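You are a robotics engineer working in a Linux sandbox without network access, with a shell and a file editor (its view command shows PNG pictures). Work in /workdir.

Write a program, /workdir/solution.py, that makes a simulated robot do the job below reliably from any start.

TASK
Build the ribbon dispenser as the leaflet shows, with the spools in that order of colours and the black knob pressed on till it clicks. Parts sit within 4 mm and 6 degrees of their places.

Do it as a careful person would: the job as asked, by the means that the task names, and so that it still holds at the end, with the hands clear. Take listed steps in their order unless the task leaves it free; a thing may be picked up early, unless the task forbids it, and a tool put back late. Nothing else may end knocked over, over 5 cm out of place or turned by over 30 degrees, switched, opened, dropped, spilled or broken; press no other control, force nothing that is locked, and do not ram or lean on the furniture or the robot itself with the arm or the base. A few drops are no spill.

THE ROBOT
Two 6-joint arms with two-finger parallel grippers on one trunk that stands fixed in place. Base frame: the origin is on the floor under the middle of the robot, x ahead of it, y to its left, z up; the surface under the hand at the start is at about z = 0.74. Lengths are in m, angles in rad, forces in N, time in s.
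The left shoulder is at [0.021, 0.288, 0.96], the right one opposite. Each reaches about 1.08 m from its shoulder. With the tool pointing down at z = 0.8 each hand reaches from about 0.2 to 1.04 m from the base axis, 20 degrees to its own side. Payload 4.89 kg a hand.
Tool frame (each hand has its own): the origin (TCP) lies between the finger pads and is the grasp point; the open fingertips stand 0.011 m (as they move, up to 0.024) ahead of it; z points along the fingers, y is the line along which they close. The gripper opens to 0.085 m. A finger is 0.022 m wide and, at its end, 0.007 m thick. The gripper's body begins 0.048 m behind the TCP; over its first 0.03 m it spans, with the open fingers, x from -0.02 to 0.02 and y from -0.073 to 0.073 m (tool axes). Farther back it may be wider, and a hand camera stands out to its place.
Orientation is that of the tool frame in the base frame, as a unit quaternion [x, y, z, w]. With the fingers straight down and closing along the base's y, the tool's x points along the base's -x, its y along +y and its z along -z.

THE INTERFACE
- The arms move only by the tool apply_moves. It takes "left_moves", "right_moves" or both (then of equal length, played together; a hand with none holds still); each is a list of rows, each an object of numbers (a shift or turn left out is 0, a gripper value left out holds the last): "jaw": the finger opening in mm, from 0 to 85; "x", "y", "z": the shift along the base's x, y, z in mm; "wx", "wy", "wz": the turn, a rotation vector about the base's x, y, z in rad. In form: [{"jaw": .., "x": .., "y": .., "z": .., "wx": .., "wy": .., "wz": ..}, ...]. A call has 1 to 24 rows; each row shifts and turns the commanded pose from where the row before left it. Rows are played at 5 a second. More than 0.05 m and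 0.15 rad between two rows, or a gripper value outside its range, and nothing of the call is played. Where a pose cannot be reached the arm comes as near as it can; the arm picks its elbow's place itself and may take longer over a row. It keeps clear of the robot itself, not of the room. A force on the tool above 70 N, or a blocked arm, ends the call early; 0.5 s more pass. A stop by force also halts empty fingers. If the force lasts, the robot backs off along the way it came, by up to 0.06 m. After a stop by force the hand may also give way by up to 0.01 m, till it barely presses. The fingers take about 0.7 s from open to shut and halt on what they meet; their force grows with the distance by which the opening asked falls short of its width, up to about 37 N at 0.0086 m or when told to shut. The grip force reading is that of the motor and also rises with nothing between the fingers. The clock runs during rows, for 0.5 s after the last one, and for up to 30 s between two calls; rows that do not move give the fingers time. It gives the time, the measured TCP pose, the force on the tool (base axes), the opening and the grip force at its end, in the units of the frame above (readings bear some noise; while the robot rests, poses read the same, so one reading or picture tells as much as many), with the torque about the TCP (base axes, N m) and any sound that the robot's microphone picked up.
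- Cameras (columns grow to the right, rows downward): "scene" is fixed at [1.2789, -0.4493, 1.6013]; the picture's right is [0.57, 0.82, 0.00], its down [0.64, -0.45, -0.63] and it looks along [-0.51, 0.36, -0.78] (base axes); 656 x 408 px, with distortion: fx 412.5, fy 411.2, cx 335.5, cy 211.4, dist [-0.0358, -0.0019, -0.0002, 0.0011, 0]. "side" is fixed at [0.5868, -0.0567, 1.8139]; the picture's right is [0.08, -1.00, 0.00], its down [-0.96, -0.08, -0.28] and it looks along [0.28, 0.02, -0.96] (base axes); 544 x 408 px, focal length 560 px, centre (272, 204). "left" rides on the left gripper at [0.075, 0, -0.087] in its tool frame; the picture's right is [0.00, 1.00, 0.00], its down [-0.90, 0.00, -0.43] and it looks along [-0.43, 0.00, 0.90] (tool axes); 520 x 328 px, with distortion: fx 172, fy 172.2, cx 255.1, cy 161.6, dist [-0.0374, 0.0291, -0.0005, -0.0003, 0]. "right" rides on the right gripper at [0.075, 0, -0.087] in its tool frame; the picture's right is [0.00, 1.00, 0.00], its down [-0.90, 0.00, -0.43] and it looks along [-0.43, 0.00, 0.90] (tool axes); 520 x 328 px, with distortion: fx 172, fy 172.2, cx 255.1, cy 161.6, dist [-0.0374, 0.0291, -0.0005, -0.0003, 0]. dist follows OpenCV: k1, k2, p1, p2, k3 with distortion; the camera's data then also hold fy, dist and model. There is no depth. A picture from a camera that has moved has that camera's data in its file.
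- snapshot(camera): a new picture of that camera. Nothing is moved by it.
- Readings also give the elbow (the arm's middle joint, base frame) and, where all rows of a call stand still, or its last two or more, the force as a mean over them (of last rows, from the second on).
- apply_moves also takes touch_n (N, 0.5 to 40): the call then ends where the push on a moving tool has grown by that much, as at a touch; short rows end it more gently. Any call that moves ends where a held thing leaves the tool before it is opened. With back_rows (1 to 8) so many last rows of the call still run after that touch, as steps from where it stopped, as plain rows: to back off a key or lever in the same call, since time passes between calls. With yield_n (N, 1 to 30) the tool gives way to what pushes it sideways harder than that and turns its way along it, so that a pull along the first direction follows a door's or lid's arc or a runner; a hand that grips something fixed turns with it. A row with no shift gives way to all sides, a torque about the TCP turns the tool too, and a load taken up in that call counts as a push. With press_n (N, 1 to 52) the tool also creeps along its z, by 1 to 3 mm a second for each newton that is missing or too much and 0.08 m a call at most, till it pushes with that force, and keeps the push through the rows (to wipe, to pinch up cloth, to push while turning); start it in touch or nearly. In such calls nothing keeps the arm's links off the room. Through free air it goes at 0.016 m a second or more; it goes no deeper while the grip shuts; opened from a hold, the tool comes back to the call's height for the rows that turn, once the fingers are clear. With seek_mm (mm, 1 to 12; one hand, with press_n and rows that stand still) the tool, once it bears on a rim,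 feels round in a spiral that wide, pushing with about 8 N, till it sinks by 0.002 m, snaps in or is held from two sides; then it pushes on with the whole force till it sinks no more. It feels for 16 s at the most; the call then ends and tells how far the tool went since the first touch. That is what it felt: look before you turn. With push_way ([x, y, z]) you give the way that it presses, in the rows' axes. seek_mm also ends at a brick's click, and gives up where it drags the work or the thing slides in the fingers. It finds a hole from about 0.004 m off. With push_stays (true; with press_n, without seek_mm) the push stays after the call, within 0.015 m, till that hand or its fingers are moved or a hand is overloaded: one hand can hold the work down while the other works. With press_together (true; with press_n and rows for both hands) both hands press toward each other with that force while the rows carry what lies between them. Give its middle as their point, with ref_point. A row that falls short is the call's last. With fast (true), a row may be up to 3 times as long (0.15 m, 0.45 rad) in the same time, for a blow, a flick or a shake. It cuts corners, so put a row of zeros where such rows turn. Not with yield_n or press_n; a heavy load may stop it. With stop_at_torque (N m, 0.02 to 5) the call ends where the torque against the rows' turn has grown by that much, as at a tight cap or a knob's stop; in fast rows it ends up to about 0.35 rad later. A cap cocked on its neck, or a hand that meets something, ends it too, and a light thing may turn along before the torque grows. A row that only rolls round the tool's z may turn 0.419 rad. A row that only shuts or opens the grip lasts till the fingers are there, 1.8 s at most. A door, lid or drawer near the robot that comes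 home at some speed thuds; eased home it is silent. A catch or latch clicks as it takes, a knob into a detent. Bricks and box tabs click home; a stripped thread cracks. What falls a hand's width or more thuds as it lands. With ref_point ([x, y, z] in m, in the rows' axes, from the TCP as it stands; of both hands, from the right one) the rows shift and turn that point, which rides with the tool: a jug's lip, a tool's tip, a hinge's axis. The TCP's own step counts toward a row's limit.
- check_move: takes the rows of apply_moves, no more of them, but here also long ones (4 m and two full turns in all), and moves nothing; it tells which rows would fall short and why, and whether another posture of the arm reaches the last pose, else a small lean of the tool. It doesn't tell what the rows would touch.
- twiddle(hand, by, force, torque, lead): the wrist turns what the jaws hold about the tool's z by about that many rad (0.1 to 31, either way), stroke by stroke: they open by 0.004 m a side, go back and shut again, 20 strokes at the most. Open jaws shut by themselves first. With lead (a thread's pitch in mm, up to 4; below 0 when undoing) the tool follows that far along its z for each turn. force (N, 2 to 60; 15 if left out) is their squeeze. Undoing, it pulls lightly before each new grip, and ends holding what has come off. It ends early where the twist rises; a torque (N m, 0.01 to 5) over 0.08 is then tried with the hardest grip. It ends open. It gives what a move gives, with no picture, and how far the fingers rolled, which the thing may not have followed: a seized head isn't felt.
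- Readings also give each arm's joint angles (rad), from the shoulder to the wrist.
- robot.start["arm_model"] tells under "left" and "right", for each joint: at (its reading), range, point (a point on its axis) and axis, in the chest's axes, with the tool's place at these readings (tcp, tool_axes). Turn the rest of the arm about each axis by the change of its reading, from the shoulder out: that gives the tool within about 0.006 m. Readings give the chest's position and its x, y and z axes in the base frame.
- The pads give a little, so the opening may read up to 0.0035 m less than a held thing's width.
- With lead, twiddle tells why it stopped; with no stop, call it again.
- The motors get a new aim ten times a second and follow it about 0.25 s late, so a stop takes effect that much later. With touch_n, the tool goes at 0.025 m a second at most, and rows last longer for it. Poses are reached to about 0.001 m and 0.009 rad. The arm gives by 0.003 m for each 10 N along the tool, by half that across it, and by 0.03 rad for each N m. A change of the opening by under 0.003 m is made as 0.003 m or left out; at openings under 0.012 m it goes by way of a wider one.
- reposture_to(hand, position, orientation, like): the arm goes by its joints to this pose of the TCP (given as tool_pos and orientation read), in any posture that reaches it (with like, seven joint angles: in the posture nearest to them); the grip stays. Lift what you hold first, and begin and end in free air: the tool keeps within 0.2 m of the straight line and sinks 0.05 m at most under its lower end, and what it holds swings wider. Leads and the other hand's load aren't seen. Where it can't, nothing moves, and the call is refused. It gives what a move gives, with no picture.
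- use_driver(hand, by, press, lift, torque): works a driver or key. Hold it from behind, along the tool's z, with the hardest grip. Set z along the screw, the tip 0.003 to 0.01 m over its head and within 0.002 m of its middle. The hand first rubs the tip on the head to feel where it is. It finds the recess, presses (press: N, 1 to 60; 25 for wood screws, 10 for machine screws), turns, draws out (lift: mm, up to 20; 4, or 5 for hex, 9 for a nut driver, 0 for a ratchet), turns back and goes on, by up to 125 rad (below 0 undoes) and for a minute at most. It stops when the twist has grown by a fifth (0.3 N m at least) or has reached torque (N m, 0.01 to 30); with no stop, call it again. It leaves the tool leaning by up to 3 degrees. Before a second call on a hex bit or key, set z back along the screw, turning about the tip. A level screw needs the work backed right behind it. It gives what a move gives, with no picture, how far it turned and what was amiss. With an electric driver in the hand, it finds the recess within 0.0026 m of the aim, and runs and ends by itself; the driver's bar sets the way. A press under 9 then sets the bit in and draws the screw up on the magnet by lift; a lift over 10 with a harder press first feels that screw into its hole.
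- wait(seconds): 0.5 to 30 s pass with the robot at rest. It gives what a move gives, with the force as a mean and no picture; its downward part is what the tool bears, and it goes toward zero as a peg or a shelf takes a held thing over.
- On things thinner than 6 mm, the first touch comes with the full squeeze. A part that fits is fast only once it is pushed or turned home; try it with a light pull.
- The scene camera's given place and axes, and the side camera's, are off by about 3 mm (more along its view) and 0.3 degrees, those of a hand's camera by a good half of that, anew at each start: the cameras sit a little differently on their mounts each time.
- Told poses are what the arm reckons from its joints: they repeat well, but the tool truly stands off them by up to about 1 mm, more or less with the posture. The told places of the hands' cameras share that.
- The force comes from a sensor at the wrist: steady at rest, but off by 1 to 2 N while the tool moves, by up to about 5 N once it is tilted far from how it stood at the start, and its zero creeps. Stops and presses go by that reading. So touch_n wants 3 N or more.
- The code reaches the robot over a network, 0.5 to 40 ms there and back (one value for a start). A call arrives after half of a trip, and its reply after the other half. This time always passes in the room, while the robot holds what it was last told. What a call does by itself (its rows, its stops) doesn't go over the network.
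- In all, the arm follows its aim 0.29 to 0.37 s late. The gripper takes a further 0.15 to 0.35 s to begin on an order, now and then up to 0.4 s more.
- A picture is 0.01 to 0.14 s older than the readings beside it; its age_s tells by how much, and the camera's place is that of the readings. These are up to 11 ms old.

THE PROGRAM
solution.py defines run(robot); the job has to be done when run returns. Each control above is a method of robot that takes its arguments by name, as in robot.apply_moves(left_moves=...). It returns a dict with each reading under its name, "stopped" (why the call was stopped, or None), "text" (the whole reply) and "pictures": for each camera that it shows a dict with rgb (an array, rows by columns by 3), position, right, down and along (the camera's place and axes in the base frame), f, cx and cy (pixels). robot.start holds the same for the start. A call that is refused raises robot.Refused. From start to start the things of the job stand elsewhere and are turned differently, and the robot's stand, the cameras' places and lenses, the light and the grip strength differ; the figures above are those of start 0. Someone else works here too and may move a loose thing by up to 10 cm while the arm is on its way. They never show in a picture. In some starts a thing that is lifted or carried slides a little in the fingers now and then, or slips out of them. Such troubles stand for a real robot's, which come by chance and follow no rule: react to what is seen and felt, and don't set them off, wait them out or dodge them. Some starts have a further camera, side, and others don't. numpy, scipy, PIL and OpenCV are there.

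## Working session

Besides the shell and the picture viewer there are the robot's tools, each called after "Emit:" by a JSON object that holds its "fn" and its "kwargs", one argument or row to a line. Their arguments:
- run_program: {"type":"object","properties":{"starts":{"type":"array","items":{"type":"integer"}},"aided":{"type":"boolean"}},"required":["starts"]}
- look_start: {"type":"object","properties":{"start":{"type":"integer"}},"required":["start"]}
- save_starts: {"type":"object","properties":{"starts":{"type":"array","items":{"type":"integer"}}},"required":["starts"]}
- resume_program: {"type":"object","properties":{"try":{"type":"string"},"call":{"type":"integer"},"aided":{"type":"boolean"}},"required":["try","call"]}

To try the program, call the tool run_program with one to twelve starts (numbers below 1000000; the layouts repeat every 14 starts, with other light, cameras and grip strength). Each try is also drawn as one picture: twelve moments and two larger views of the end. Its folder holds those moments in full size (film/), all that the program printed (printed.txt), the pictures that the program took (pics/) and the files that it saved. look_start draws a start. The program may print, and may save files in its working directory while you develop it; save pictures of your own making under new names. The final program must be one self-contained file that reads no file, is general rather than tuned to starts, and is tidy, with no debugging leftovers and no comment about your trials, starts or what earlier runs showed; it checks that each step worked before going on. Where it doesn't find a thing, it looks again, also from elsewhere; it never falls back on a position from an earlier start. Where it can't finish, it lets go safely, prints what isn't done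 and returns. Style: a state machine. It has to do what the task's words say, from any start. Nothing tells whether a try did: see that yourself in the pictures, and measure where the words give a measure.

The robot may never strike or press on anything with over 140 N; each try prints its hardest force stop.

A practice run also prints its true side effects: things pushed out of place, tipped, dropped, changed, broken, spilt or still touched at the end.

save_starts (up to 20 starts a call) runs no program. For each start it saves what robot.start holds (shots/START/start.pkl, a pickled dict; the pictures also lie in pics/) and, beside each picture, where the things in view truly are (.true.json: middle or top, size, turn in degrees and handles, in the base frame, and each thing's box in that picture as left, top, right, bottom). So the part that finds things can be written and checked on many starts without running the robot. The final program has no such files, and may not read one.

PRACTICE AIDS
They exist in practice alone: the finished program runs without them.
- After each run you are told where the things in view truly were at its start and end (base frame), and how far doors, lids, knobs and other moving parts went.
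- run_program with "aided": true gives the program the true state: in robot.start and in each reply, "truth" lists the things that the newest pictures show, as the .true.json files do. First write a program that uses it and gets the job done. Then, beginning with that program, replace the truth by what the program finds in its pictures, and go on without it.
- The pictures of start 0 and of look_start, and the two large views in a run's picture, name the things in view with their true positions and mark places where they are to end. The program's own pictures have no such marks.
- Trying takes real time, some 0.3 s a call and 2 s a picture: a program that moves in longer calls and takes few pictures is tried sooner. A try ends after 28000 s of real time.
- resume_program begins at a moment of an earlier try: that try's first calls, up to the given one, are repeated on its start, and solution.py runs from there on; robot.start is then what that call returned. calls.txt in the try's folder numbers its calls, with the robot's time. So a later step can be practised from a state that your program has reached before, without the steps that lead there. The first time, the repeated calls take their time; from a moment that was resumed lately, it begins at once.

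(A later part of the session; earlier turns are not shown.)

Emit:
{"fn": "run_program", "kwargs": {
  "starts": [14,16,17,18,19,20,22,25,26,27],
  "aided": true
}}

```text
start 14: the program ran to its end; ended at 834 s after 552 calls; force stops 0; side effects: none; picture: runs/013_start14/film.png
truly, at the start (base frame, m): dispenser base middle [0.86, -0.036, 0.755], turned -37.0 degrees; purple satin spool middle [0.796, 0.323, 0.757], turned -57.0 degrees; teal satin spool middle [0.852, 0.141, 0.757], turned -79.0 degrees; yellow satin spool middle [0.888, 0.361, 0.757], turned 167.0 degrees; pink satin spool middle [0.76, 0.208, 0.755], turned 63.0 degrees; red satin spool middle [0.909, 0.23, 0.757], turned -5.0 degrees; beech cheek middle [0.915, -0.232, 0.777], turned -90.0 degrees; beech cheek middle [0.915, -0.292, 0.777], turned -90.0 degrees; spindle middle [0.834, -0.312, 0.76], turned 0.0 degrees; brass guide bar middle [0.78, -0.312, 0.76], turned 180.0 degrees; end knob middle [0.965, -0.426, 0.756], turned 131.0 degrees; spool board middle [0.852, 0.253, 0.743], turned -90.0 degrees
truly, at the end (base frame, m): dispenser base middle [0.765, -0.029, 0.755], turned -90.0 degrees; purple satin spool middle [0.782, 0.024, 0.785], turned -180.0 degrees; teal satin spool middle [0.781, -0.002, 0.786], turned 0.0 degrees; yellow satin spool middle [0.783, -0.028, 0.785], turned 0.0 degrees; pink satin spool middle [0.781, -0.055, 0.786], turned -180.0 degrees; red satin spool middle [0.781, -0.081, 0.785], turned -180.0 degrees; beech cheek middle [0.765, 0.041, 0.777], turned -90.0 degrees; beech cheek middle [0.766, -0.098, 0.777], turned -90.0 degrees; spindle middle [0.781, -0.031, 0.785], turned 0.0 degrees; brass guide bar middle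 [0.736, -0.028, 0.778], turned 0.0 degrees; end knob middle [0.781, 0.057, 0.785], turned -180.0 degrees; frame board middle [0.865, -0.317, 0.749], turned -90.0 degrees; spool board middle [0.852, 0.253, 0.743], turned -90.0 degrees
The ribbon dispenser is built.

start 16: the program ran to its end; ended at 853 s after 565 calls; force stops 0; side effects: none; picture: runs/013_start16/film.png
truly, at the start (base frame, m): dispenser base middle [0.803, -0.048, 0.755], turned -87.0 degrees; purple satin spool middle [0.775, 0.291, 0.757], turned -80.0 degrees; teal satin spool middle [0.787, 0.099, 0.754], turned -75.0 degrees; yellow satin spool middle [0.788, 0.364, 0.757], turned 16.0 degrees; pink satin spool middle [0.87, 0.104, 0.751], turned 121.0 degrees; red satin spool middle [0.918, 0.257, 0.755], turned 153.0 degrees; beech cheek middle [0.857, -0.232, 0.777], turned -90.0 degrees; beech cheek middle [0.857, -0.292, 0.777], turned -90.0 degrees; spindle middle [0.776, -0.312, 0.76], turned 0.0 degrees; brass guide bar middle [0.722, -0.312, 0.76], turned -180.0 degrees; end knob middle [0.661, -0.294, 0.75], turned 62.0 degrees; frame board middle [0.807, -0.317, 0.749], turned -90.0 degrees; spool board middle [0.824, 0.257, 0.743], turned -80.0 degrees
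truly, at the end (base frame, m): dispenser base middle [0.803, -0.051, 0.755], turned -87.0 degrees; purple satin spool middle [0.818, 0.002, 0.785], turned 3.0 degrees; teal satin spool middle [0.818, -0.024, 0.786], turned 3.0 degrees; yellow satin spool middle [0.82, -0.05, 0.785], turned -177.0 degrees; pink satin spool middle [0.822, -0.076, 0.785], turned 3.0 degrees; red satin spool middle [0.823, -0.102, 0.786], turned 3.0 degrees; beech cheek middle [0.8, 0.019, 0.777], turned -87.0 degrees; beech cheek middle [0.808, -0.121, 0.777], turned -87.0 degrees; spindle middle [0.82, -0.051, 0.785], turned 3.0 degrees; brass guide bar middle [0.774, -0.053, 0.778], turned 3.0 degrees; end knob middle [0.815, 0.037, 0.785], turned -177.0 degrees; frame board middle [0.807, -0.318, 0.749], turned -90.0 degrees; spool board middle [0.824, 0.257, 0.743], turned -80.0 degrees
The ribbon dispenser is built.

start 17: the program ran to its end; ended at 828 s after 564 calls; force stops 0; side effects: none; picture: runs/013_start17/film.png
truly, at the start (base frame, m): dispenser base middle [0.837, -0.081, 0.755], turned 156.0 degrees; purple satin spool middle [0.76, 0.245, 0.757], turned -90.0 degrees; teal satin spool middle [0.822, 0.061, 0.755], turned 13.0 degrees; yellow satin spool middle [0.844, 0.287, 0.757], turned -90.0 degrees; pink satin spool middle [0.711, 0.101, 0.756], turned 125.0 degrees; red satin spool middle [0.844, 0.203, 0.757], turned -90.0 degrees; beech cheek middle [0.823, -0.288, 0.777], turned -80.0 degrees; beech cheek middle [0.834, -0.347, 0.777], turned -80.0 degrees; spindle middle [0.757, -0.381, 0.76], turned 10.0 degrees; brass guide bar middle [0.704, -0.39, 0.76], turned -170.0 degrees; end knob middle [0.984, -0.451, 0.75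], turned -69.0 degrees; frame board middle [0.789, -0.38, 0.749], turned -80.0 degrees; spool board middle [0.802, 0.203, 0.743], turned -90.0 degrees
truly, at the end (base frame, m): dispenser base middle [0.766, -0.1, 0.755], turned -91.0 degrees; purple satin spool middle [0.782, -0.048, 0.785], turned -1.0 degrees; teal satin spool middle [0.782, -0.074, 0.785], turned 179.0 degrees; yellow satin spool middle [0.784, -0.1, 0.786], turned -1.0 degrees; pink satin spool middle [0.782, -0.126, 0.785], turned 0.0 degrees; red satin spool middle [0.783, -0.152, 0.785], turned 179.0 degrees; beech cheek middle [0.767, -0.03, 0.777], turned -91.0 degrees; beech cheek middle [0.766, -0.17, 0.777], turned -91.0 degrees; spindle middle [0.783, -0.101, 0.785], turned -1.0 degrees; brass guide bar middle [0.737, -0.1, 0.778], turned 0.0 degrees; end knob middle [0.784, -0.013, 0.785], turned -1.0 degrees; frame board middle [0.789, -0.38, 0.749], turned -80.0 degrees; spool board middle [0.802, 0.203, 0.743], turned -90.0 degrees
The ribbon dispenser is built.

start 18: the program ran to its end; ended at 910 s after 614 calls; force stops 0; side effects: none; picture: runs/013_start18/film.png
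truly, at the start (base frame, m): dispenser base middle [0.824, -0.044, 0.755], turned 18.0 degrees; purple satin spool middle [0.773, 0.291, 0.757], turned -93.0 degrees; teal satin spool middle [0.845, 0.148, 0.757], turned 97.0 degrees; yellow satin spool middle [0.828, 0.36, 0.757], turned 15.0 degrees; pink satin spool middle [0.723, 0.177, 0.757], turned -179.0 degrees; red satin spool middle [0.919, 0.265, 0.754], turned -60.0 degrees; beech cheek middle [0.844, -0.237, 0.777], turned -100.0 degrees; beech cheek middle [0.834, -0.296, 0.777], turned -100.0 degrees; spindle middle [0.751, -0.302, 0.76], turned -10.0 degrees; brass guide bar middle [0.697, -0.292, 0.76], turned 170.0 degrees; end knob middle [0.866, -0.352, 0.756], turned -134.0 degrees; frame board middle [0.78, -0.312, 0.749], turned -100.0 degrees
truly, at the end (base frame, m): dispenser base middle [0.765, -0.031, 0.755], turned -89.0 degrees; purple satin spool middle [0.781, 0.021, 0.786], turned 1.0 degrees; teal satin spool middle [0.782, -0.005, 0.786], turned -179.0 degrees; yellow satin spool middle [0.782, -0.031, 0.785], turned -180.0 degrees; pink satin spool middle [0.782, -0.057, 0.786], turned 1.0 degrees; red satin spool middle [0.782, -0.083, 0.785], turned -179.0 degrees; beech cheek middle [0.765, 0.039, 0.777], turned -89.0 degrees; beech cheek middle [0.767, -0.101, 0.777], turned -89.0 degrees; spindle middle [0.782, -0.031, 0.785], turned 1.0 degrees; brass guide bar middle [0.735, -0.031, 0.778], turned 1.0 degrees; end knob middle [0.78, 0.057, 0.785], turned 1.0 degrees; frame board middle [0.78, -0.312, 0.749], turned -100.0 degrees; spool board middle [0.812, 0.247, 0.743], turned -93.0 degrees
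The ribbon dispenser is built.

start 19: the program ran to its end; ended at 789 s after 536 calls; force stops 0; side effects: none; picture: runs/013_start19/film.png
truly, at the start (base frame, m): dispenser base middle [0.838, 0.03, 0.755], turned -107.0 degrees; purple satin spool middle [0.804, 0.399, 0.757], turned -67.0 degrees; teal satin spool middle [0.894, 0.219, 0.757], turned -90.0 degrees; yellow satin spool middle [0.901, 0.379, 0.757], turned 8.0 degrees; pink satin spool middle [0.777, 0.187, 0.757], turned 3.0 degrees; red satin spool middle [0.983, 0.296, 0.751], turned -11.0 degrees; beech cheek middle [0.884, -0.177, 0.777], turned -91.0 degrees; beech cheek middle [0.883, -0.237, 0.777], turned -91.0 degrees; spindle middle [0.802, -0.255, 0.76], turned -1.0 degrees; brass guide bar middle [0.748, -0.254, 0.76], turned 179.0 degrees; end knob middle [1.025, -0.294, 0.75], turned -156.0 degrees; frame board middle [0.833, -0.261, 0.749], turned -91.0 degrees; spool board middle [0.852, 0.303, 0.743], turned -90.0 degrees
truly, at the end (base frame, m): dispenser base middle [0.765, 0.007, 0.755], turned -91.0 degrees; purple satin spool middle [0.783, 0.06, 0.786], turned 179.0 degrees; teal satin spool middle [0.781, 0.033, 0.785], turned 0.0 degrees; yellow satin spool middle [0.783, 0.008, 0.786], turned 179.0 degrees; pink satin spool middle [0.78, -0.018, 0.786], turned -1.0 degrees; red satin spool middle [0.78, -0.045, 0.785], turned -1.0 degrees; beech cheek middle [0.767, 0.077, 0.777], turned -91.0 degrees; beech cheek middle [0.765, -0.062, 0.777], turned -91.0 degrees; spindle middle [0.782, 0.007, 0.785], turned -1.0 degrees; brass guide bar middle [0.736, 0.008, 0.778], turned -1.0 degrees; end knob middle [0.783, 0.095, 0.785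], turned -1.0 degrees; spool board middle [0.852, 0.303, 0.743], turned -90.0 degrees; frame board middle [0.833, -0.261, 0.749], turned -91.0 degrees
The ribbon dispenser is built.

start 20: the program ran to its end; ended at 855 s after 567 calls; force stops 0; side effects: none; picture: runs/013_start20/film.png
truly, at the start (base frame, m): dispenser base middle [0.887, -0.028, 0.755], turned -30.0 degrees; purple satin spool middle [0.815, 0.358, 0.757], turned -118.0 degrees; teal satin spool middle [0.896, 0.151, 0.754], turned -92.0 degrees; yellow satin spool middle [0.899, 0.379, 0.757], turned -87.0 degrees; pink satin spool middle [0.8, 0.145, 0.754], turned 27.0 degrees; red satin spool middle [0.952, 0.299, 0.755], turned 167.0 degrees; beech cheek middle [0.913, -0.189, 0.777], turned -87.0 degrees; beech cheek middle [0.916, -0.249, 0.777], turned -87.0 degrees; spindle middle [0.836, -0.273, 0.76], turned 3.0 degrees; brass guide bar middle [0.782, -0.275, 0.76], turned -177.0 degrees; end knob middle [0.72, -0.26, 0.75], turned 65.0 degrees; frame board middle [0.867, -0.276, 0.749], turned -87.0 degrees; spool board middle [0.86, 0.293, 0.743], turned -87.0 degrees
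truly, at the end (base frame, m): dispenser base middle [0.766, -0.018, 0.755], turned -89.0 degrees; purple satin spool middle [0.782, 0.034, 0.785], turned -180.0 degrees; teal satin spool middle [0.784, 0.008, 0.786], turned 1.0 degrees; yellow satin spool middle [0.784, -0.018, 0.785], turned -179.0 degrees; pink satin spool middle [0.783, -0.044, 0.785], turned -179.0 degrees; red satin spool middle [0.783, -0.07, 0.785], turned 1.0 degrees; beech cheek middle [0.768, -0.088, 0.777], turned -89.0 degrees; beech cheek middle [0.766, 0.052, 0.777], turned -89.0 degrees; spindle middle [0.783, -0.019, 0.785], turned 1.0 degrees; brass guide bar middle [0.737, -0.018, 0.778], turned 1.0 degrees; end knob middle [0.782, 0.069, 0.785], turned -179.0 degrees; spool board middle [0.86, 0.293, 0.743], turned -87.0 degrees; frame board middle [0.867, -0.278, 0.749], turned -88.0 degrees
242/66 TROUBLE left hand: stopped in row 13 (left hand): the held thing left the tool; the commanded pose is n
244/66 TROUBLE left hand: the spool 1 has slipped out
The ribbon dispenser is built.

start 22: the program ran to its end; ended at 892 s after 590 calls; force stops 0; side effects: none; picture: runs/013_start22/film.png
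truly, at the start (base frame, m): dispenser base middle [0.79, 0.012, 0.755], turned -41.0 degrees; purple satin spool middle [0.76, 0.345, 0.757], turned -90.0 degrees; teal satin spool middle [0.85, 0.168, 0.755], turned -139.0 degrees; yellow satin spool middle [0.775, 0.417, 0.757], turned 10.0 degrees; pink satin spool middle [0.759, 0.237, 0.757], turned -157.0 degrees; red satin spool middle [0.873, 0.282, 0.757], turned -86.0 degrees; beech cheek middle [0.85, -0.178, 0.777], turned -91.0 degrees; beech cheek middle [0.849, -0.238, 0.777], turned -91.0 degrees; spindle middle [0.768, -0.257, 0.76], turned -1.0 degrees; brass guide bar middle [0.714, -0.256, 0.76], turned 179.0 degrees; end knob middle [0.893, -0.358, 0.756], turned 138.0 degrees; frame board middle [0.799, -0.262, 0.749], turned -91.0 degrees; spool board middle [0.802, 0.303, 0.743], turned -90.0 degrees
truly, at the end (base frame, m): dispenser base middle [0.765, 0.001, 0.755], turned -90.0 degrees; purple satin spool middle [0.78, 0.054, 0.786], turned 0.0 degrees; teal satin spool middle [0.781, 0.028, 0.786], turned 0.0 degrees; yellow satin spool middle [0.781, 0.002, 0.785], turned -180.0 degrees; pink satin spool middle [0.781, -0.024, 0.786], turned -180.0 degrees; red satin spool middle [0.783, -0.051, 0.786], turned -179.0 degrees; beech cheek middle [0.765, 0.071, 0.777], turned -89.0 degrees; beech cheek middle [0.766, -0.068, 0.777], turned -90.0 degrees; spindle middle [0.782, 0.001, 0.785], turned 0.0 degrees; brass guide bar middle [0.714, -0.256, 0.76], turned 179.0 degrees; end knob middle [0.911, -0.004, 0.75], turned 85.0 degrees; leaflet middle [1.102, 0.052, 0.873], turned -99.0 degrees; spool board middle [0.802, 0.303, 0.743], turned -90.0 degrees; frame board middle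 [0.799, -0.262, 0.749], turned -91.0 degrees
722/126 TROUBLE left hand: the knob has slipped out
769/144 TROUBLE no way to take the knob
814/157 TROUBLE no way to take the knob
854/161 TROUBLE no way to take the knob
892/166 TROUBLE no way to take the knob
dev limit

start 25: the program ran to its end; ended at 950 s after 635 calls; force stops 1, the hardest at 70 N; side effects: none; picture: runs/013_start25/film.png
truly, at the start (base frame, m): dispenser base middle [0.859, -0.024, 0.755], turned 40.0 degrees; purple satin spool middle [0.831, 0.299, 0.757], turned -92.0 degrees; teal satin spool middle [0.911, 0.171, 0.757], turned -92.0 degrees; yellow satin spool middle [0.917, 0.338, 0.757], turned -92.0 degrees; pink satin spool middle [0.829, 0.215, 0.757], turned -92.0 degrees; red satin spool middle [0.945, 0.258, 0.757], turned 37.0 degrees; beech cheek middle [0.907, -0.232, 0.777], turned -90.0 degrees; beech cheek middle [0.907, -0.292, 0.777], turned -90.0 degrees; spindle middle [0.826, -0.312, 0.76], turned 0.0 degrees; brass guide bar middle [0.772, -0.312, 0.76], turned -180.0 degrees; end knob middle [0.709, -0.275, 0.75], turned -95.0 degrees; spool board middle [0.872, 0.256, 0.743], turned -92.0 degrees; frame board middle [0.857, -0.317, 0.749], turned -90.0 degrees
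truly, at the end (base frame, m): dispenser base middle [0.765, -0.032, 0.755], turned -89.0 degrees; purple satin spool middle [0.781, 0.02, 0.785], turned 1.0 degrees; teal satin spool middle [0.781, -0.005, 0.785], turned 1.0 degrees; yellow satin spool middle [0.782, -0.032, 0.786], turned 1.0 degrees; pink satin spool middle [0.784, -0.057, 0.785], turned -179.0 degrees; red satin spool middle [0.783, -0.084, 0.785], turned -179.0 degrees; beech cheek middle [0.765, 0.038, 0.777], turned -89.0 degrees; beech cheek middle [0.768, -0.102, 0.777], turned -89.0 degrees; spindle middle [0.782, -0.032, 0.785], turned 1.0 degrees; brass guide bar middle [0.736, -0.033, 0.778], turned 1.0 degrees; end knob middle [0.781, 0.056, 0.785], turned 1.0 degrees; frame board middle [0.857, -0.316, 0.749], turned -90.0 degrees; spool board middle [0.872, 0.256, 0.743], turned -92.0 degrees
450/90 TROUBLE left hand: stopped in row 13 (left hand): the held thing left the tool; the commanded pose is n
451/90 TROUBLE left hand: the spool 4 has slipped out
727/135 TROUBLE left hand: out of reach
776/142 TROUBLE left hand: out of reach
The ribbon dispenser is built.

start 26: the program ran to its end; ended at 804 s after 544 calls; force stops 0; side effects: none; picture: runs/013_start26/film.png
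truly, at the start (base frame, m): dispenser base middle [0.837, -0.008, 0.755], turned -75.0 degrees; purple satin spool middle [0.752, 0.353, 0.757], turned -92.0 degrees; teal satin spool middle [0.785, 0.18, 0.756], turned 50.0 degrees; yellow satin spool middle [0.854, 0.409, 0.757], turned -85.0 degrees; pink satin spool middle [0.749, 0.269, 0.757], turned -92.0 degrees; red satin spool middle [0.887, 0.307, 0.755], turned -169.0 degrees; beech cheek middle [0.857, -0.182, 0.777], turned -90.0 degrees; beech cheek middle [0.857, -0.242, 0.777], turned -90.0 degrees; spindle middle [0.776, -0.262, 0.76], turned 0.0 degrees; brass guide bar middle [0.722, -0.262, 0.76], turned -180.0 degrees; end knob middle [0.833, -0.326, 0.756], turned 68.0 degrees; spool board middle [0.792, 0.31, 0.743], turned -92.0 degrees
truly, at the end (base frame, m): dispenser base middle [0.765, -0.013, 0.755], turned -90.0 degrees; purple satin spool middle [0.782, 0.039, 0.786], turned 0.0 degrees; teal satin spool middle [0.783, 0.013, 0.786], turned 180.0 degrees; yellow satin spool middle [0.783, -0.013, 0.786], turned 180.0 degrees; pink satin spool middle [0.782, -0.039, 0.786], turned 0.0 degrees; red satin spool middle [0.783, -0.066, 0.785], turned 0.0 degrees; beech cheek middle [0.767, 0.057, 0.777], turned -90.0 degrees; beech cheek middle [0.766, -0.083, 0.777], turned -90.0 degrees; spindle middle [0.783, -0.014, 0.785], turned 0.0 degrees; brass guide bar middle [0.736, -0.014, 0.778], turned 0.0 degrees; end knob middle [0.783, 0.074, 0.785], turned 180.0 degrees; spool board middle [0.792, 0.31, 0.743], turned -92.0 degrees; frame board middle [0.807, -0.268, 0.749], turned -90.0 degrees
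The ribbon dispenser is built.

start 27: the program ran to its end; ended at 727 s after 405 calls; force stops 0; side effects: none; picture: runs/013_start27/film.png
truly, at the start (base frame, m): dispenser base middle [0.767, -0.106, 0.755], turned 178.0 degrees; purple satin spool middle [0.789, 0.292, 0.757], turned 98.0 degrees; teal satin spool middle [0.865, 0.112, 0.757], turned -21.0 degrees; yellow satin spool middle [0.861, 0.283, 0.757], turned -93.0 degrees; pink satin spool middle [0.738, 0.126, 0.757], turned -96.0 degrees; red satin spool middle [0.84, 0.208, 0.757], turned 153.0 degrees; beech cheek middle [0.841, -0.265, 0.777], turned -86.0 degrees; beech cheek middle [0.846, -0.325, 0.777], turned -86.0 degrees; spindle middle [0.766, -0.351, 0.76], turned 4.0 degrees; brass guide bar middle [0.713, -0.355, 0.76], turned -176.0 degrees; end knob middle [0.944, -0.47, 0.75], turned 30.0 degrees; frame board middle [0.798, -0.353, 0.749], turned -86.0 degrees; spool board middle [0.815, 0.201, 0.743], turned -93.0 degrees
truly, at the end (base frame, m): dispenser base middle [0.766, -0.068, 0.755], turned -91.0 degrees; purple satin spool middle [0.783, -0.016, 0.786], turned 179.0 degrees; teal satin spool middle [0.783, -0.042, 0.786], turned -2.0 degrees; yellow satin spool middle [0.782, -0.068, 0.785], turned -1.0 degrees; pink satin spool middle [0.738, 0.126, 0.757], turned -96.0 degrees; red satin spool middle [0.84, 0.208, 0.757], turned 153.0 degrees; beech cheek middle [0.769, 0.002, 0.777], turned -91.0 degrees; beech cheek middle [0.765, -0.138, 0.777], turned -92.0 degrees; spindle middle [0.766, -0.351, 0.76], turned 4.0 degrees; brass guide bar middle [0.713, -0.355, 0.76], turned -176.0 degrees; end knob middle [0.944, -0.47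, 0.75], turned 30.0 degrees; frame board middle [0.798, -0.353, 0.749], turned -86.0 degrees; spool board middle [0.815, 0.201, 0.743], turned -93.0 degrees
434/86 TROUBLE the right cheek is not where it was
519/124 TROUBLE the right cheek is not where it was
585/171 TROUBLE the right cheek is not where it was
656/209 TROUBLE no way to take the right cheek
727/247 TROUBLE the right cheek is not where it was
dev limit
```

```bash
cd /workdir; ls; ls dev; wc -l dev/p*.py; cat dev/mk.sh
```

```text
__pycache__
dev
pics
runs
shots
solution.py
start0
v
all.py
base.py
dev_hooks.py
e1.py
e2.py
e3.py
e4.py
e5.py
e6.py
e7.py
e8.py
ed.py
lv.py
mk.sh
mkck.py
models_dev.py
mont.py
old
p0_geom.py
p1_parts.py
p2_grasps.py
p3_vision.py
p4_hand.py
p5_find.py
p6_scene.py
p7_plan.py
p8_job.py
py
sim_plan.py
t1.py
t2.py
t3.py
t4.py
tf.py
vt.py
xb.py
  189 dev/p0_geom.py
  139 dev/p1_parts.py
   70 dev/p2_grasps.py
  175 dev/p3_vision.py
  151 dev/p4_hand.py
  192 dev/p5_find.py
  229 dev/p6_scene.py
  253 dev/p7_plan.py
  448 dev/p8_job.py
 1846 total
#!/bin/bash
cd /workdir/dev; for f in p[0-9]_*.py; do cat $f; echo; echo; done > all.py
cat all.py dev_hooks.py "$@" > ../solution.py
```

```bash
cd /workdir/dev; cat p0_geom.py p1_parts.py p2_grasps.py
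```

```text
"""Builds the ribbon dispenser from its kit, as the leaflet shows.

The hand cameras find the parts by fitting their edge models. The base is slid to where both hands reach it and
serves to calibrate the cameras. Each part is then taken, passed on or turned over if need be, measured in the
fingers, fitted by touch and checked by sight. Job is the state machine. Lengths are in mm.
"""
from collections import Counter
from enum import Enum
from functools import cached_property, lru_cache
from itertools import combinations, islice, product

import cv2
import numpy as np
from scipy.linalg import eigvalsh
from scipy.optimize import linear_sum_assignment
from scipy.spatial import ConvexHull
from scipy.spatial.transform import Rotation

X, Y, Z = np.eye(3)
rad = np.radians
DOWN = np.diag([-1.0, 1.0, -1.0])


# ---------------------------------------------------------------- poses (4 x 4, lengths in mm)

def unit(v):
    return np.asarray(v, float) / max(np.linalg.norm(v), 1e-9)


def turn(vector):
    return cv2.Rodrigues(np.asarray(vector, float))[0]


def turn_of(matrix):
    return cv2.Rodrigues(np.ascontiguousarray(matrix[:3, :3]))[0][:, 0]


def pose(place=(0, 0, 0), axes=np.eye(3)):
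    out = np.eye(4)
    out[:3, :3], out[:3, 3] = axes, place
    return out


def inv(T):
    return pose(-T[:3, :3].T @ T[:3, 3], T[:3, :3].T)


def carry(T, points):
    return np.asarray(points, float) @ T[:3, :3].T + T[:3, 3]


def shifted(T, by):
    return pose(T[:3, 3] + by, T[:3, :3])


def frame_zy(z, y):
    """Axes with this z, and y as near to the given one as can be."""
    z = unit(z)
    x = unit(np.cross(y, z))
    return np.stack([x, np.cross(z, x), z], 1)


def heading(angle):
    return np.array([np.cos(angle), np.sin(angle), 0.0])


def bearing(v):
    return np.arctan2(v[1], v[0])


def wrap(angle):
    return (angle + np.pi) % (2 * np.pi) - np.pi


def angle_between(a, b):
    return np.arccos(np.clip(unit(a) @ unit(b), -1, 1))


def gap(A, B):
    """Distance and angle between two poses."""
    return np.linalg.norm(A[:3, 3] - B[:3, 3]), np.linalg.norm(turn_of(A @ inv(B)))


def spread_directions(count):
    z = 1 - (2 * np.arange(count) + 1) / count
    return np.array([np.sqrt(1 - h * h) * heading(2.39996 * k) + h * Z for k, h in enumerate(z)])


SIGHTS = spread_directions(240)


# ---------------------------------------------------------------- shapes

class Shape:
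    """Edges to look for in pictures, convex solids that hide them, and marks that show the thing's colour."""

    def __init__(self, marks=(), spacing=2.0):
        self.marks, self.spacing = np.array(marks, float), spacing
        self.points, self.ways = np.zeros((0, 3)), np.zeros((0, 3))
        self.barrels, self.solids, self.radius = [], [], 0.0

    def edge(self, a, b):
        a, b = np.asarray(a, float), np.asarray(b, float)
        length = np.linalg.norm(b - a)
        count = max(1, int((length - 2) / self.spacing))
        margin = min(0.5, 1.2 / length)
        share = margin + (1 - 2 * margin) * (np.arange(count) + 0.5) / count
        self.points = np.vstack([self.points, a + share[:, None] * (b - a)])
        self.ways = np.vstack([self.ways, np.tile((b - a) / length, (count, 1))])

    def loop(self, corners):
        for a, b in zip(corners, np.roll(corners, -1, 0)):
            self.edge(a, b)

    def ring(self, middle, axis, radius):
        u, v, _ = frame_zy(axis, np.roll(axis, 1)).T
        at = np.linspace(0, 2 * np.pi, max(16, int(8 * radius / self.spacing)), endpoint=False)[:, None]
        self.points = np.vstack([self.points, middle + radius * (np.cos(at) * u + np.sin(at) * v)])
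        self.ways = np.vstack([self.ways, np.cos(at) * v - np.sin(at) * u])

    def solid(self, corners):
        corners = np.asarray(corners, float)
        planes = np.unique(ConvexHull(corners).equations.round(6), axis=0)
        self.solids.append((planes, corners))
        self.radius = max(self.radius, np.linalg.norm(corners, axis=1).max())

    def block(self, low, high):
        self.solid([(x, y, z) for x in (low[0], high[0]) for y in (low[1], high[1]) for z in (low[2], high[2])])

    def barrel(self, z0, z1, radius, rims=True):
        """A cylinder about z."""
        self.barrels.append((np.eye(4), z0, z1, radius))
        self.solid([radius * heading(a) + z * Z for a in np.arange(24) * np.pi / 12 for z in (z0, z1)])
        if rims:
            self.ring(z0 * Z, Z, radius)
            self.ring(z1 * Z, Z, radius)

    def add(self, shape, T):
        self.points = np.vstack([self.points, carry(T, shape.points)])
        self.ways = np.vstack([self.ways, shape.ways @ T[:3, :3].T])
        self.barrels += [(T @ at, *size) for at, *size in shape.barrels]
        for _, corners in shape.solids:
            self.solid(carry(T, corners))

    def outline(self, eye):
        """All edge points and their directions, with the barrels' contours as seen from the eye."""
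        points, ways = [self.points], [self.ways]
        for T, z0, z1, radius in self.barrels:
            seen_from = carry(inv(T), eye)
            reach = np.hypot(*seen_from[:2])
            if reach > 1.2 * radius:
                heights = np.linspace(z0 + 1.5, z1 - 1.5, max(2, int((z1 - z0) / self.spacing)))[:, None]
                for side in (-1, 1):
                    flank = radius * heading(bearing(seen_from) + side * np.arccos(radius / reach))
                    points.append(carry(T, flank + heights * Z))
                    ways.append(np.tile(T[:3, 2], (len(heights), 1)))
        return np.vstack(points), np.vstack(ways)

    @cached_property
    def aspects(self):
        """For each of the SIGHTS, an even sample of the edge points seen from there, and their directions."""
        samples = []
        for eye in 400 * SIGHTS:
            points, ways = self.outline(eye)
            seen = np.flatnonzero(~self.hides(eye, points, -0.4))
            seen = seen[np.linspace(0, len(seen) - 1, 56).astype(int)] if len(seen) else np.zeros(56, int)
            samples.append((points[seen], ways[seen]))
        return np.array(samples).swapaxes(0, 1)

    def distance(self, points):
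        """About how far the nearest of the points lies outside the solids."""
        return min((points @ planes[:, :3].T + planes[:, 3]).max(1).min(initial=99) for planes, _ in self.solids)

    def lowest(self, T):
        return min(carry(T, corners)[:, 2].min() for _, corners in self.solids)

    def hides(self, eye, points, grow):
        """Which of the points the solids, grown by that much, hide from the eye."""
        hidden, rays = np.zeros(len(points), bool), eye - points
        passing = points + rays * np.clip(-(points * rays).sum(1) / (rays * rays).sum(1), 0, 1)[:, None]
        near = np.flatnonzero(np.linalg.norm(passing, axis=1) < self.radius + 2 * abs(grow))
        for planes, _ in self.solids if len(near) else ():
            start = points[near] @ planes[:, :3].T + planes[:, 3] - grow
            slope = (eye @ planes[:, :3].T + planes[:, 3] - grow) - start
            cut = -start / np.where(np.abs(slope) < 1e-9, 1e-9, slope)
            enters = np.where(slope < 0, cut, 0).max(1).clip(0)
            leaves = np.where(slope >= 0, cut, 1).min(1).clip(None, 1)
            hidden[near] |= enters < leaves
        return hidden
# ---------------------------------------------------------------- the kit
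# The base's frame lies on its top face: x along it to the right, y away from the ruler strip.

PLATE = np.array([96.0, 57.0, 20.0])      # half length, half width, thickness
MORTISE = np.array([70.4, 0.7, 0.0])      # the middle of the right one
AXLE = np.array([0.0, 17.1, 26.3])        # the middle of the spindle's line
NOTCH = np.array([0.0, -29.2, 18.0])      # the middle of the guide bar
PITCH = 26.2                              # from spool to spool
RAILS = 24.2                              # half the width over the cradle's rails
LAST_PUSH = 57.0                          # how much of its way the spindle goes let go, guided by the bores
ALONG_AXLE = frame_zy(X, Y)
TABLE = 740.0
BOARD = 6.0                               # the thickness of the boards that the parts lie on


def base_shape():
    shape = Shape(list(product((-85, -45, 0, 45, 85), (-35, -14, 50), (0,))))
    long, wide, thick = PLATE
    shape.block((-long, -wide, -thick), (long, wide, 0))
    shape.loop([(-long, -wide, 0), (long, -wide, 0), (long, wide, 0), (-long, wide, 0)])
    shape.loop([(-90.6, -44.9, 0.4), (90.6, -44.9, 0.4), (90.6, -56.6, 0.4), (-90.6, -56.6, 0.4)])
    for side in (-1, 1):
        shape.loop([MORTISE * [side, 1, 1] + (6.35 * a, 20.45 * b, 0) for a, b in ((-1, -1), (1, -1), (1, 1), (-1, 1))])
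        rail = [(AXLE[1] + side * y, z) for y, z in ((RAILS, 0), (RAILS, 7.8), (19.7, 7.8), (11, 0))]
        shape.solid([(x, y, z) for x in (-63.4, 63.4) for y, z in rail])
        for y, z in rail[:3]:
            shape.edge((-63.4, y, z), (63.4, y, z))
        for x in (-63.4, 63.4):
            shape.loop([(x, y, z) for y, z in rail])
    for x in PITCH * (np.arange(4) - 1.5):
        shape.block((x - 1.5, AXLE[1] - 20, 0), (x + 1.5, AXLE[1] + 20, 11))
        for side in (-1.5, 1.5):
            shape.edge((x + side, AXLE[1] - 20, 11), (x + side, AXLE[1] + 20, 11))
    return shape


def cheek_shape():
    """x runs through it, y from the hook to the back, z up from the shoulder over the tenon."""
    shape = Shape([(0, y, z) for y, z in ((-39, 18), (-33, 5), (-15, 8), (-14, 24), (0, 16), (0, 34), (16, 8), (16, 41),
                                          (35, 8), (34, 30), (-12, -7), (12, -7))])
    crown = [(-23.4, 24.5), (-3.9, 42.2), (10.3, 48.4), (23.3, 48.3), (36.2, 42.5), (43, 30.4)]
    rim = [(-20, 0), (-42.8, 0), (-42.8, 26), (-36.4, 26), (-36.4, 11.9), (-23.4, 11.9)] + crown + [(43, 0), (20, 0)]
    shape.solid([(x, y, z) for x in (-6, 6) for y, z in crown + [(43, 0), (-23.4, 0)]])
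    shape.block((-6, -20, -14), (6, 20, 1))
    shape.block((-6, -42.8, 0), (6, -22, 11.9))
    shape.block((-6, -42.8, 0), (6, -36.4, 26))
    for x in (-6, 6):
        for a, b in zip(rim, rim[1:]):
            shape.edge((x, *a), (x, *b))
        shape.ring(np.array([x, 16.3, 26.4]), X, 6.3)
    for y, z in rim[1:7] + rim[-2:-1]:
        shape.edge((-6, y, z), (6, y, z))
    return shape


def spool_shape():
    shape = Shape([20.5 * heading(k * np.pi / 8) for k in range(16)])
    shape.barrel(9.3, 11, 26)
    shape.barrel(-11, -9.3, 26)
    shape.barrels.clear()
    shape.barrel(-9.3, 9.3, 24.1, rims=False)
    for z, radius in product((-11, 11), (12, 7.4)):
        shape.ring(z * Z, Z, radius)
    return shape


def spindle_shape():
    """The head is at +z."""
    shape = Shape([z * Z for z in np.linspace(-82, 83, 12)])
    shape.barrel(-87, 76.4, 6, rims=False)
    shape.barrel(76.4, 90, 12)
    shape.ring(-90 * Z, Z, 3)
    return shape


def bar_shape():
    shape = Shape([z * Z for z in np.linspace(-75, 75, 12)])
    shape.barrel(-77.5, 77.5, 6, rims=False)
    shape.barrel(77.5, 81.2, 8.4)
    shape.barrel(-81.2, -77.5, 8.4)
    return shape


def knob_shape():
    """The cap is at +z, the socket at -z."""
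    shape = Shape(list(product((-5, 5), repeat=3)), 1.5)
    shape.barrel(-8, 6, 12.4)
    for low, high in (((12.4, 6), (9.4, 10)), ((11, -10), (12.4, -8))):
        shape.solid([r * heading(a) + z * Z for a in np.arange(24) * np.pi / 12 for r, z in (low, high)])
    for radius, z in ((9.4, 10), (11, -10), (6, -10)):
        shape.ring(z * Z, Z, radius)
    return shape


def on_leaflet(right, up):
    """A point of the printed sheet. The leaflet's frame lies in the middle of its lower edge, y away from the reader."""
    return np.array([right, up * np.sin(rad(30)), up * np.cos(rad(30))])


def leaflet_shape():
    shape = Shape([on_leaflet(151.5 + right, up) for right in (-36, -18, 0, 18, 38) for up in (52, 72, 88)], 4)
    shape.solid([on_leaflet(right, up) + Y for right in (-210, 210) for up in (0, 305)]
                + [(right, 193, 0) for right in (-210, 210)])
    shape.loop([on_leaflet(*at) for at in ((106, 40), (197, 40), (197, 94), (106, 94))])
    shape.loop([on_leaflet(*at) for at in ((-210, 2), (210, 2), (210, 300), (-210, 300))])
    shape.edge(on_leaflet(-202, 143), on_leaflet(202, 143))
    for right in (-101.3, 0, 101.3):
        shape.edge(on_leaflet(right, 10), on_leaflet(right, 275))
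    return shape


def tip_ahead(width):
    """How far the fingertips stand ahead of the tool's origin at this opening."""
    return np.sqrt(57.5 ** 2 - (width / 2 - 5.7) ** 2) - 33


@lru_cache(None)
def gripper_shape(width, camera=True):
    shape = Shape()
    half, tip = width / 2, tip_ahead(width)
    links = ((11.5, ((half, tip), (half + 8, tip), (half, tip - 38), (half + 16, tip - 38))),
             (14, ((half + 2, tip - 36), (half + 16, tip - 34), (half + 32, tip - 58), (half + 26, tip - 68),
                   (half + 1, tip - 50))),
             (20, ((half + 1, tip - 39), (half + 14, tip - 42), (6, -78), (20, -82))),
             (14, ((half + 20, tip - 58), (half + 32, tip - 58), (28, -85), (66, -92))))
    for side in (-1, 1):
        for depth, profile in links:
            shape.solid([(x, side * y, z) for x in (-depth, depth) for y, z in profile])
    shape.solid([(side * x, y, z) for side in (-1, 1) for y in (-36, 36) for x, z in ((20, -63), (37, -85), (42, -240))])
    if camera:
        shape.block((60, -17, -122), (105, 17, -87))
    return shape


@lru_cache(None)
def gripper_cloud(width):
    points = np.array([a + s * (b - a) for _, corners in gripper_shape(width).solids
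                       for a, b in combinations(corners, 2) for s in np.linspace(0, 1, 9)])
    return points[np.unique((points / 3).round(), axis=0, return_index=True)[1]]
# ---------------------------------------------------------------- ways to hold the parts

def pinch(tips, way, closing, width):
    """The tool's pose with the fingertips, shut to this width, on either side of that point."""
    return pose(np.asarray(tips) - unit(way) * tip_ahead(width), frame_zy(way, closing))


def backed(T, by):
    return shifted(T, -by * T[:3, 2])


def lean_of(T):
    """Degrees between the fingers and straight down."""
    return np.degrees(np.arccos(np.clip(-T[2, 2], -1, 1)))


class Grasp:
    """Tool poses in a part's frame: one, or for a round part the same one all around its axis."""

    def __init__(self, cost, tool, width, turns=1):
        self.cost, self.width, self.opening = cost, width, width + 16
        self.tools = [pose(axes=turn(Z * 2 * np.pi * k / turns)) @ tool for k in range(turns)]


def round_grasps(width, ends, table):
    """Across a barrel. A row of the table: cost, degrees between fingers and axis, and where the
    fingertips' leading corner is along the axis and beyond it."""
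    for end, (cost, tilt, lead, beyond), side in product(ends, table, (1, -1)):
        cos, sin = np.cos(rad(tilt)), np.sin(rad(tilt))
        tips = end * lead * Z + beyond * X + 11 * (cos * X - end * sin * Z)
        if tilt or side > 0:
            yield Grasp(cost, pinch(tips, end * cos * Z + sin * X, side * Y, width), width, 24)


def base_grasps():
    return [Grasp(0, pinch((0, AXLE[1], 1.5 + 11 * abs(np.sin(lean))), turn(Y * lean) @ -Z, side * Y, 48), 48)
            for side in (1, -1) for lean in rad([0, 10, -10, 20, -20])]


def cheek_grasps():
    grasps = []
    for side, angle in product((1, -1), range(0, 360, 12)):
        way = turn(X * rad(angle)) @ -Z
        for cost, y, z in ((0, 6, 21), (8, -13, 13), (8, 31, 15)):
            grasps.append(Grasp(cost + 10 * (side > 0), pinch((0, y, z), way, side * X, 12), 12))
    for side, face, lean in product((1, -1), (1, -1), rad([0, 14, -14])):
        tips = (face * (4.2 - 11 * abs(np.sin(lean))), 12, 17.2)
        grasps.append(Grasp(0.5 * abs(np.degrees(lean)), pinch(tips, turn(Z * lean) @ X * face, side * Z, 62.4), 62.4))
    return grasps


def spool_grasps():
    ends = [(cost, tilt, lead, beyond) for cost, lead in ((0, 8), (3, 3))
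            for tilt, beyond in ((0, -11), (12, -7), (25, -5), (42, -2))]
    return list(round_grasps(52, (1, -1), ends + [(0, 90, 11, 9), (1, 90, 9.3, 9), (6, 65, 10, 3)]))


def spindle_grasps():
    head = [(0, 90, -79.6, 8), (4, 90, -79.6, 4.5), (6, 72, -79.6, 4)]
    return list(round_grasps(24, (-1,), head)) + list(round_grasps(12, (-1,), [(0, 90, 0, 4), (3, 90, 45, 4)]))


def bar_grasps():
    return list(round_grasps(12, (1, -1), [(0, 90, 11, 5.5), (4, 70, 11, 2), (8, 90, 48, 5.5)]))


def knob_grasps():
    ends = [(cost, tilt, lead, beyond) for cost, lead in ((0, 7.8), (12, 2.5))
            for tilt, beyond in ((0, -11), (12, -7), (25, -5), (42, -2))]
    return list(round_grasps(25, (1, -1), ends + [(0, 65, 7.5, 2), (0, 90, 7, 8), (4, 90, 7, 4)]))
```

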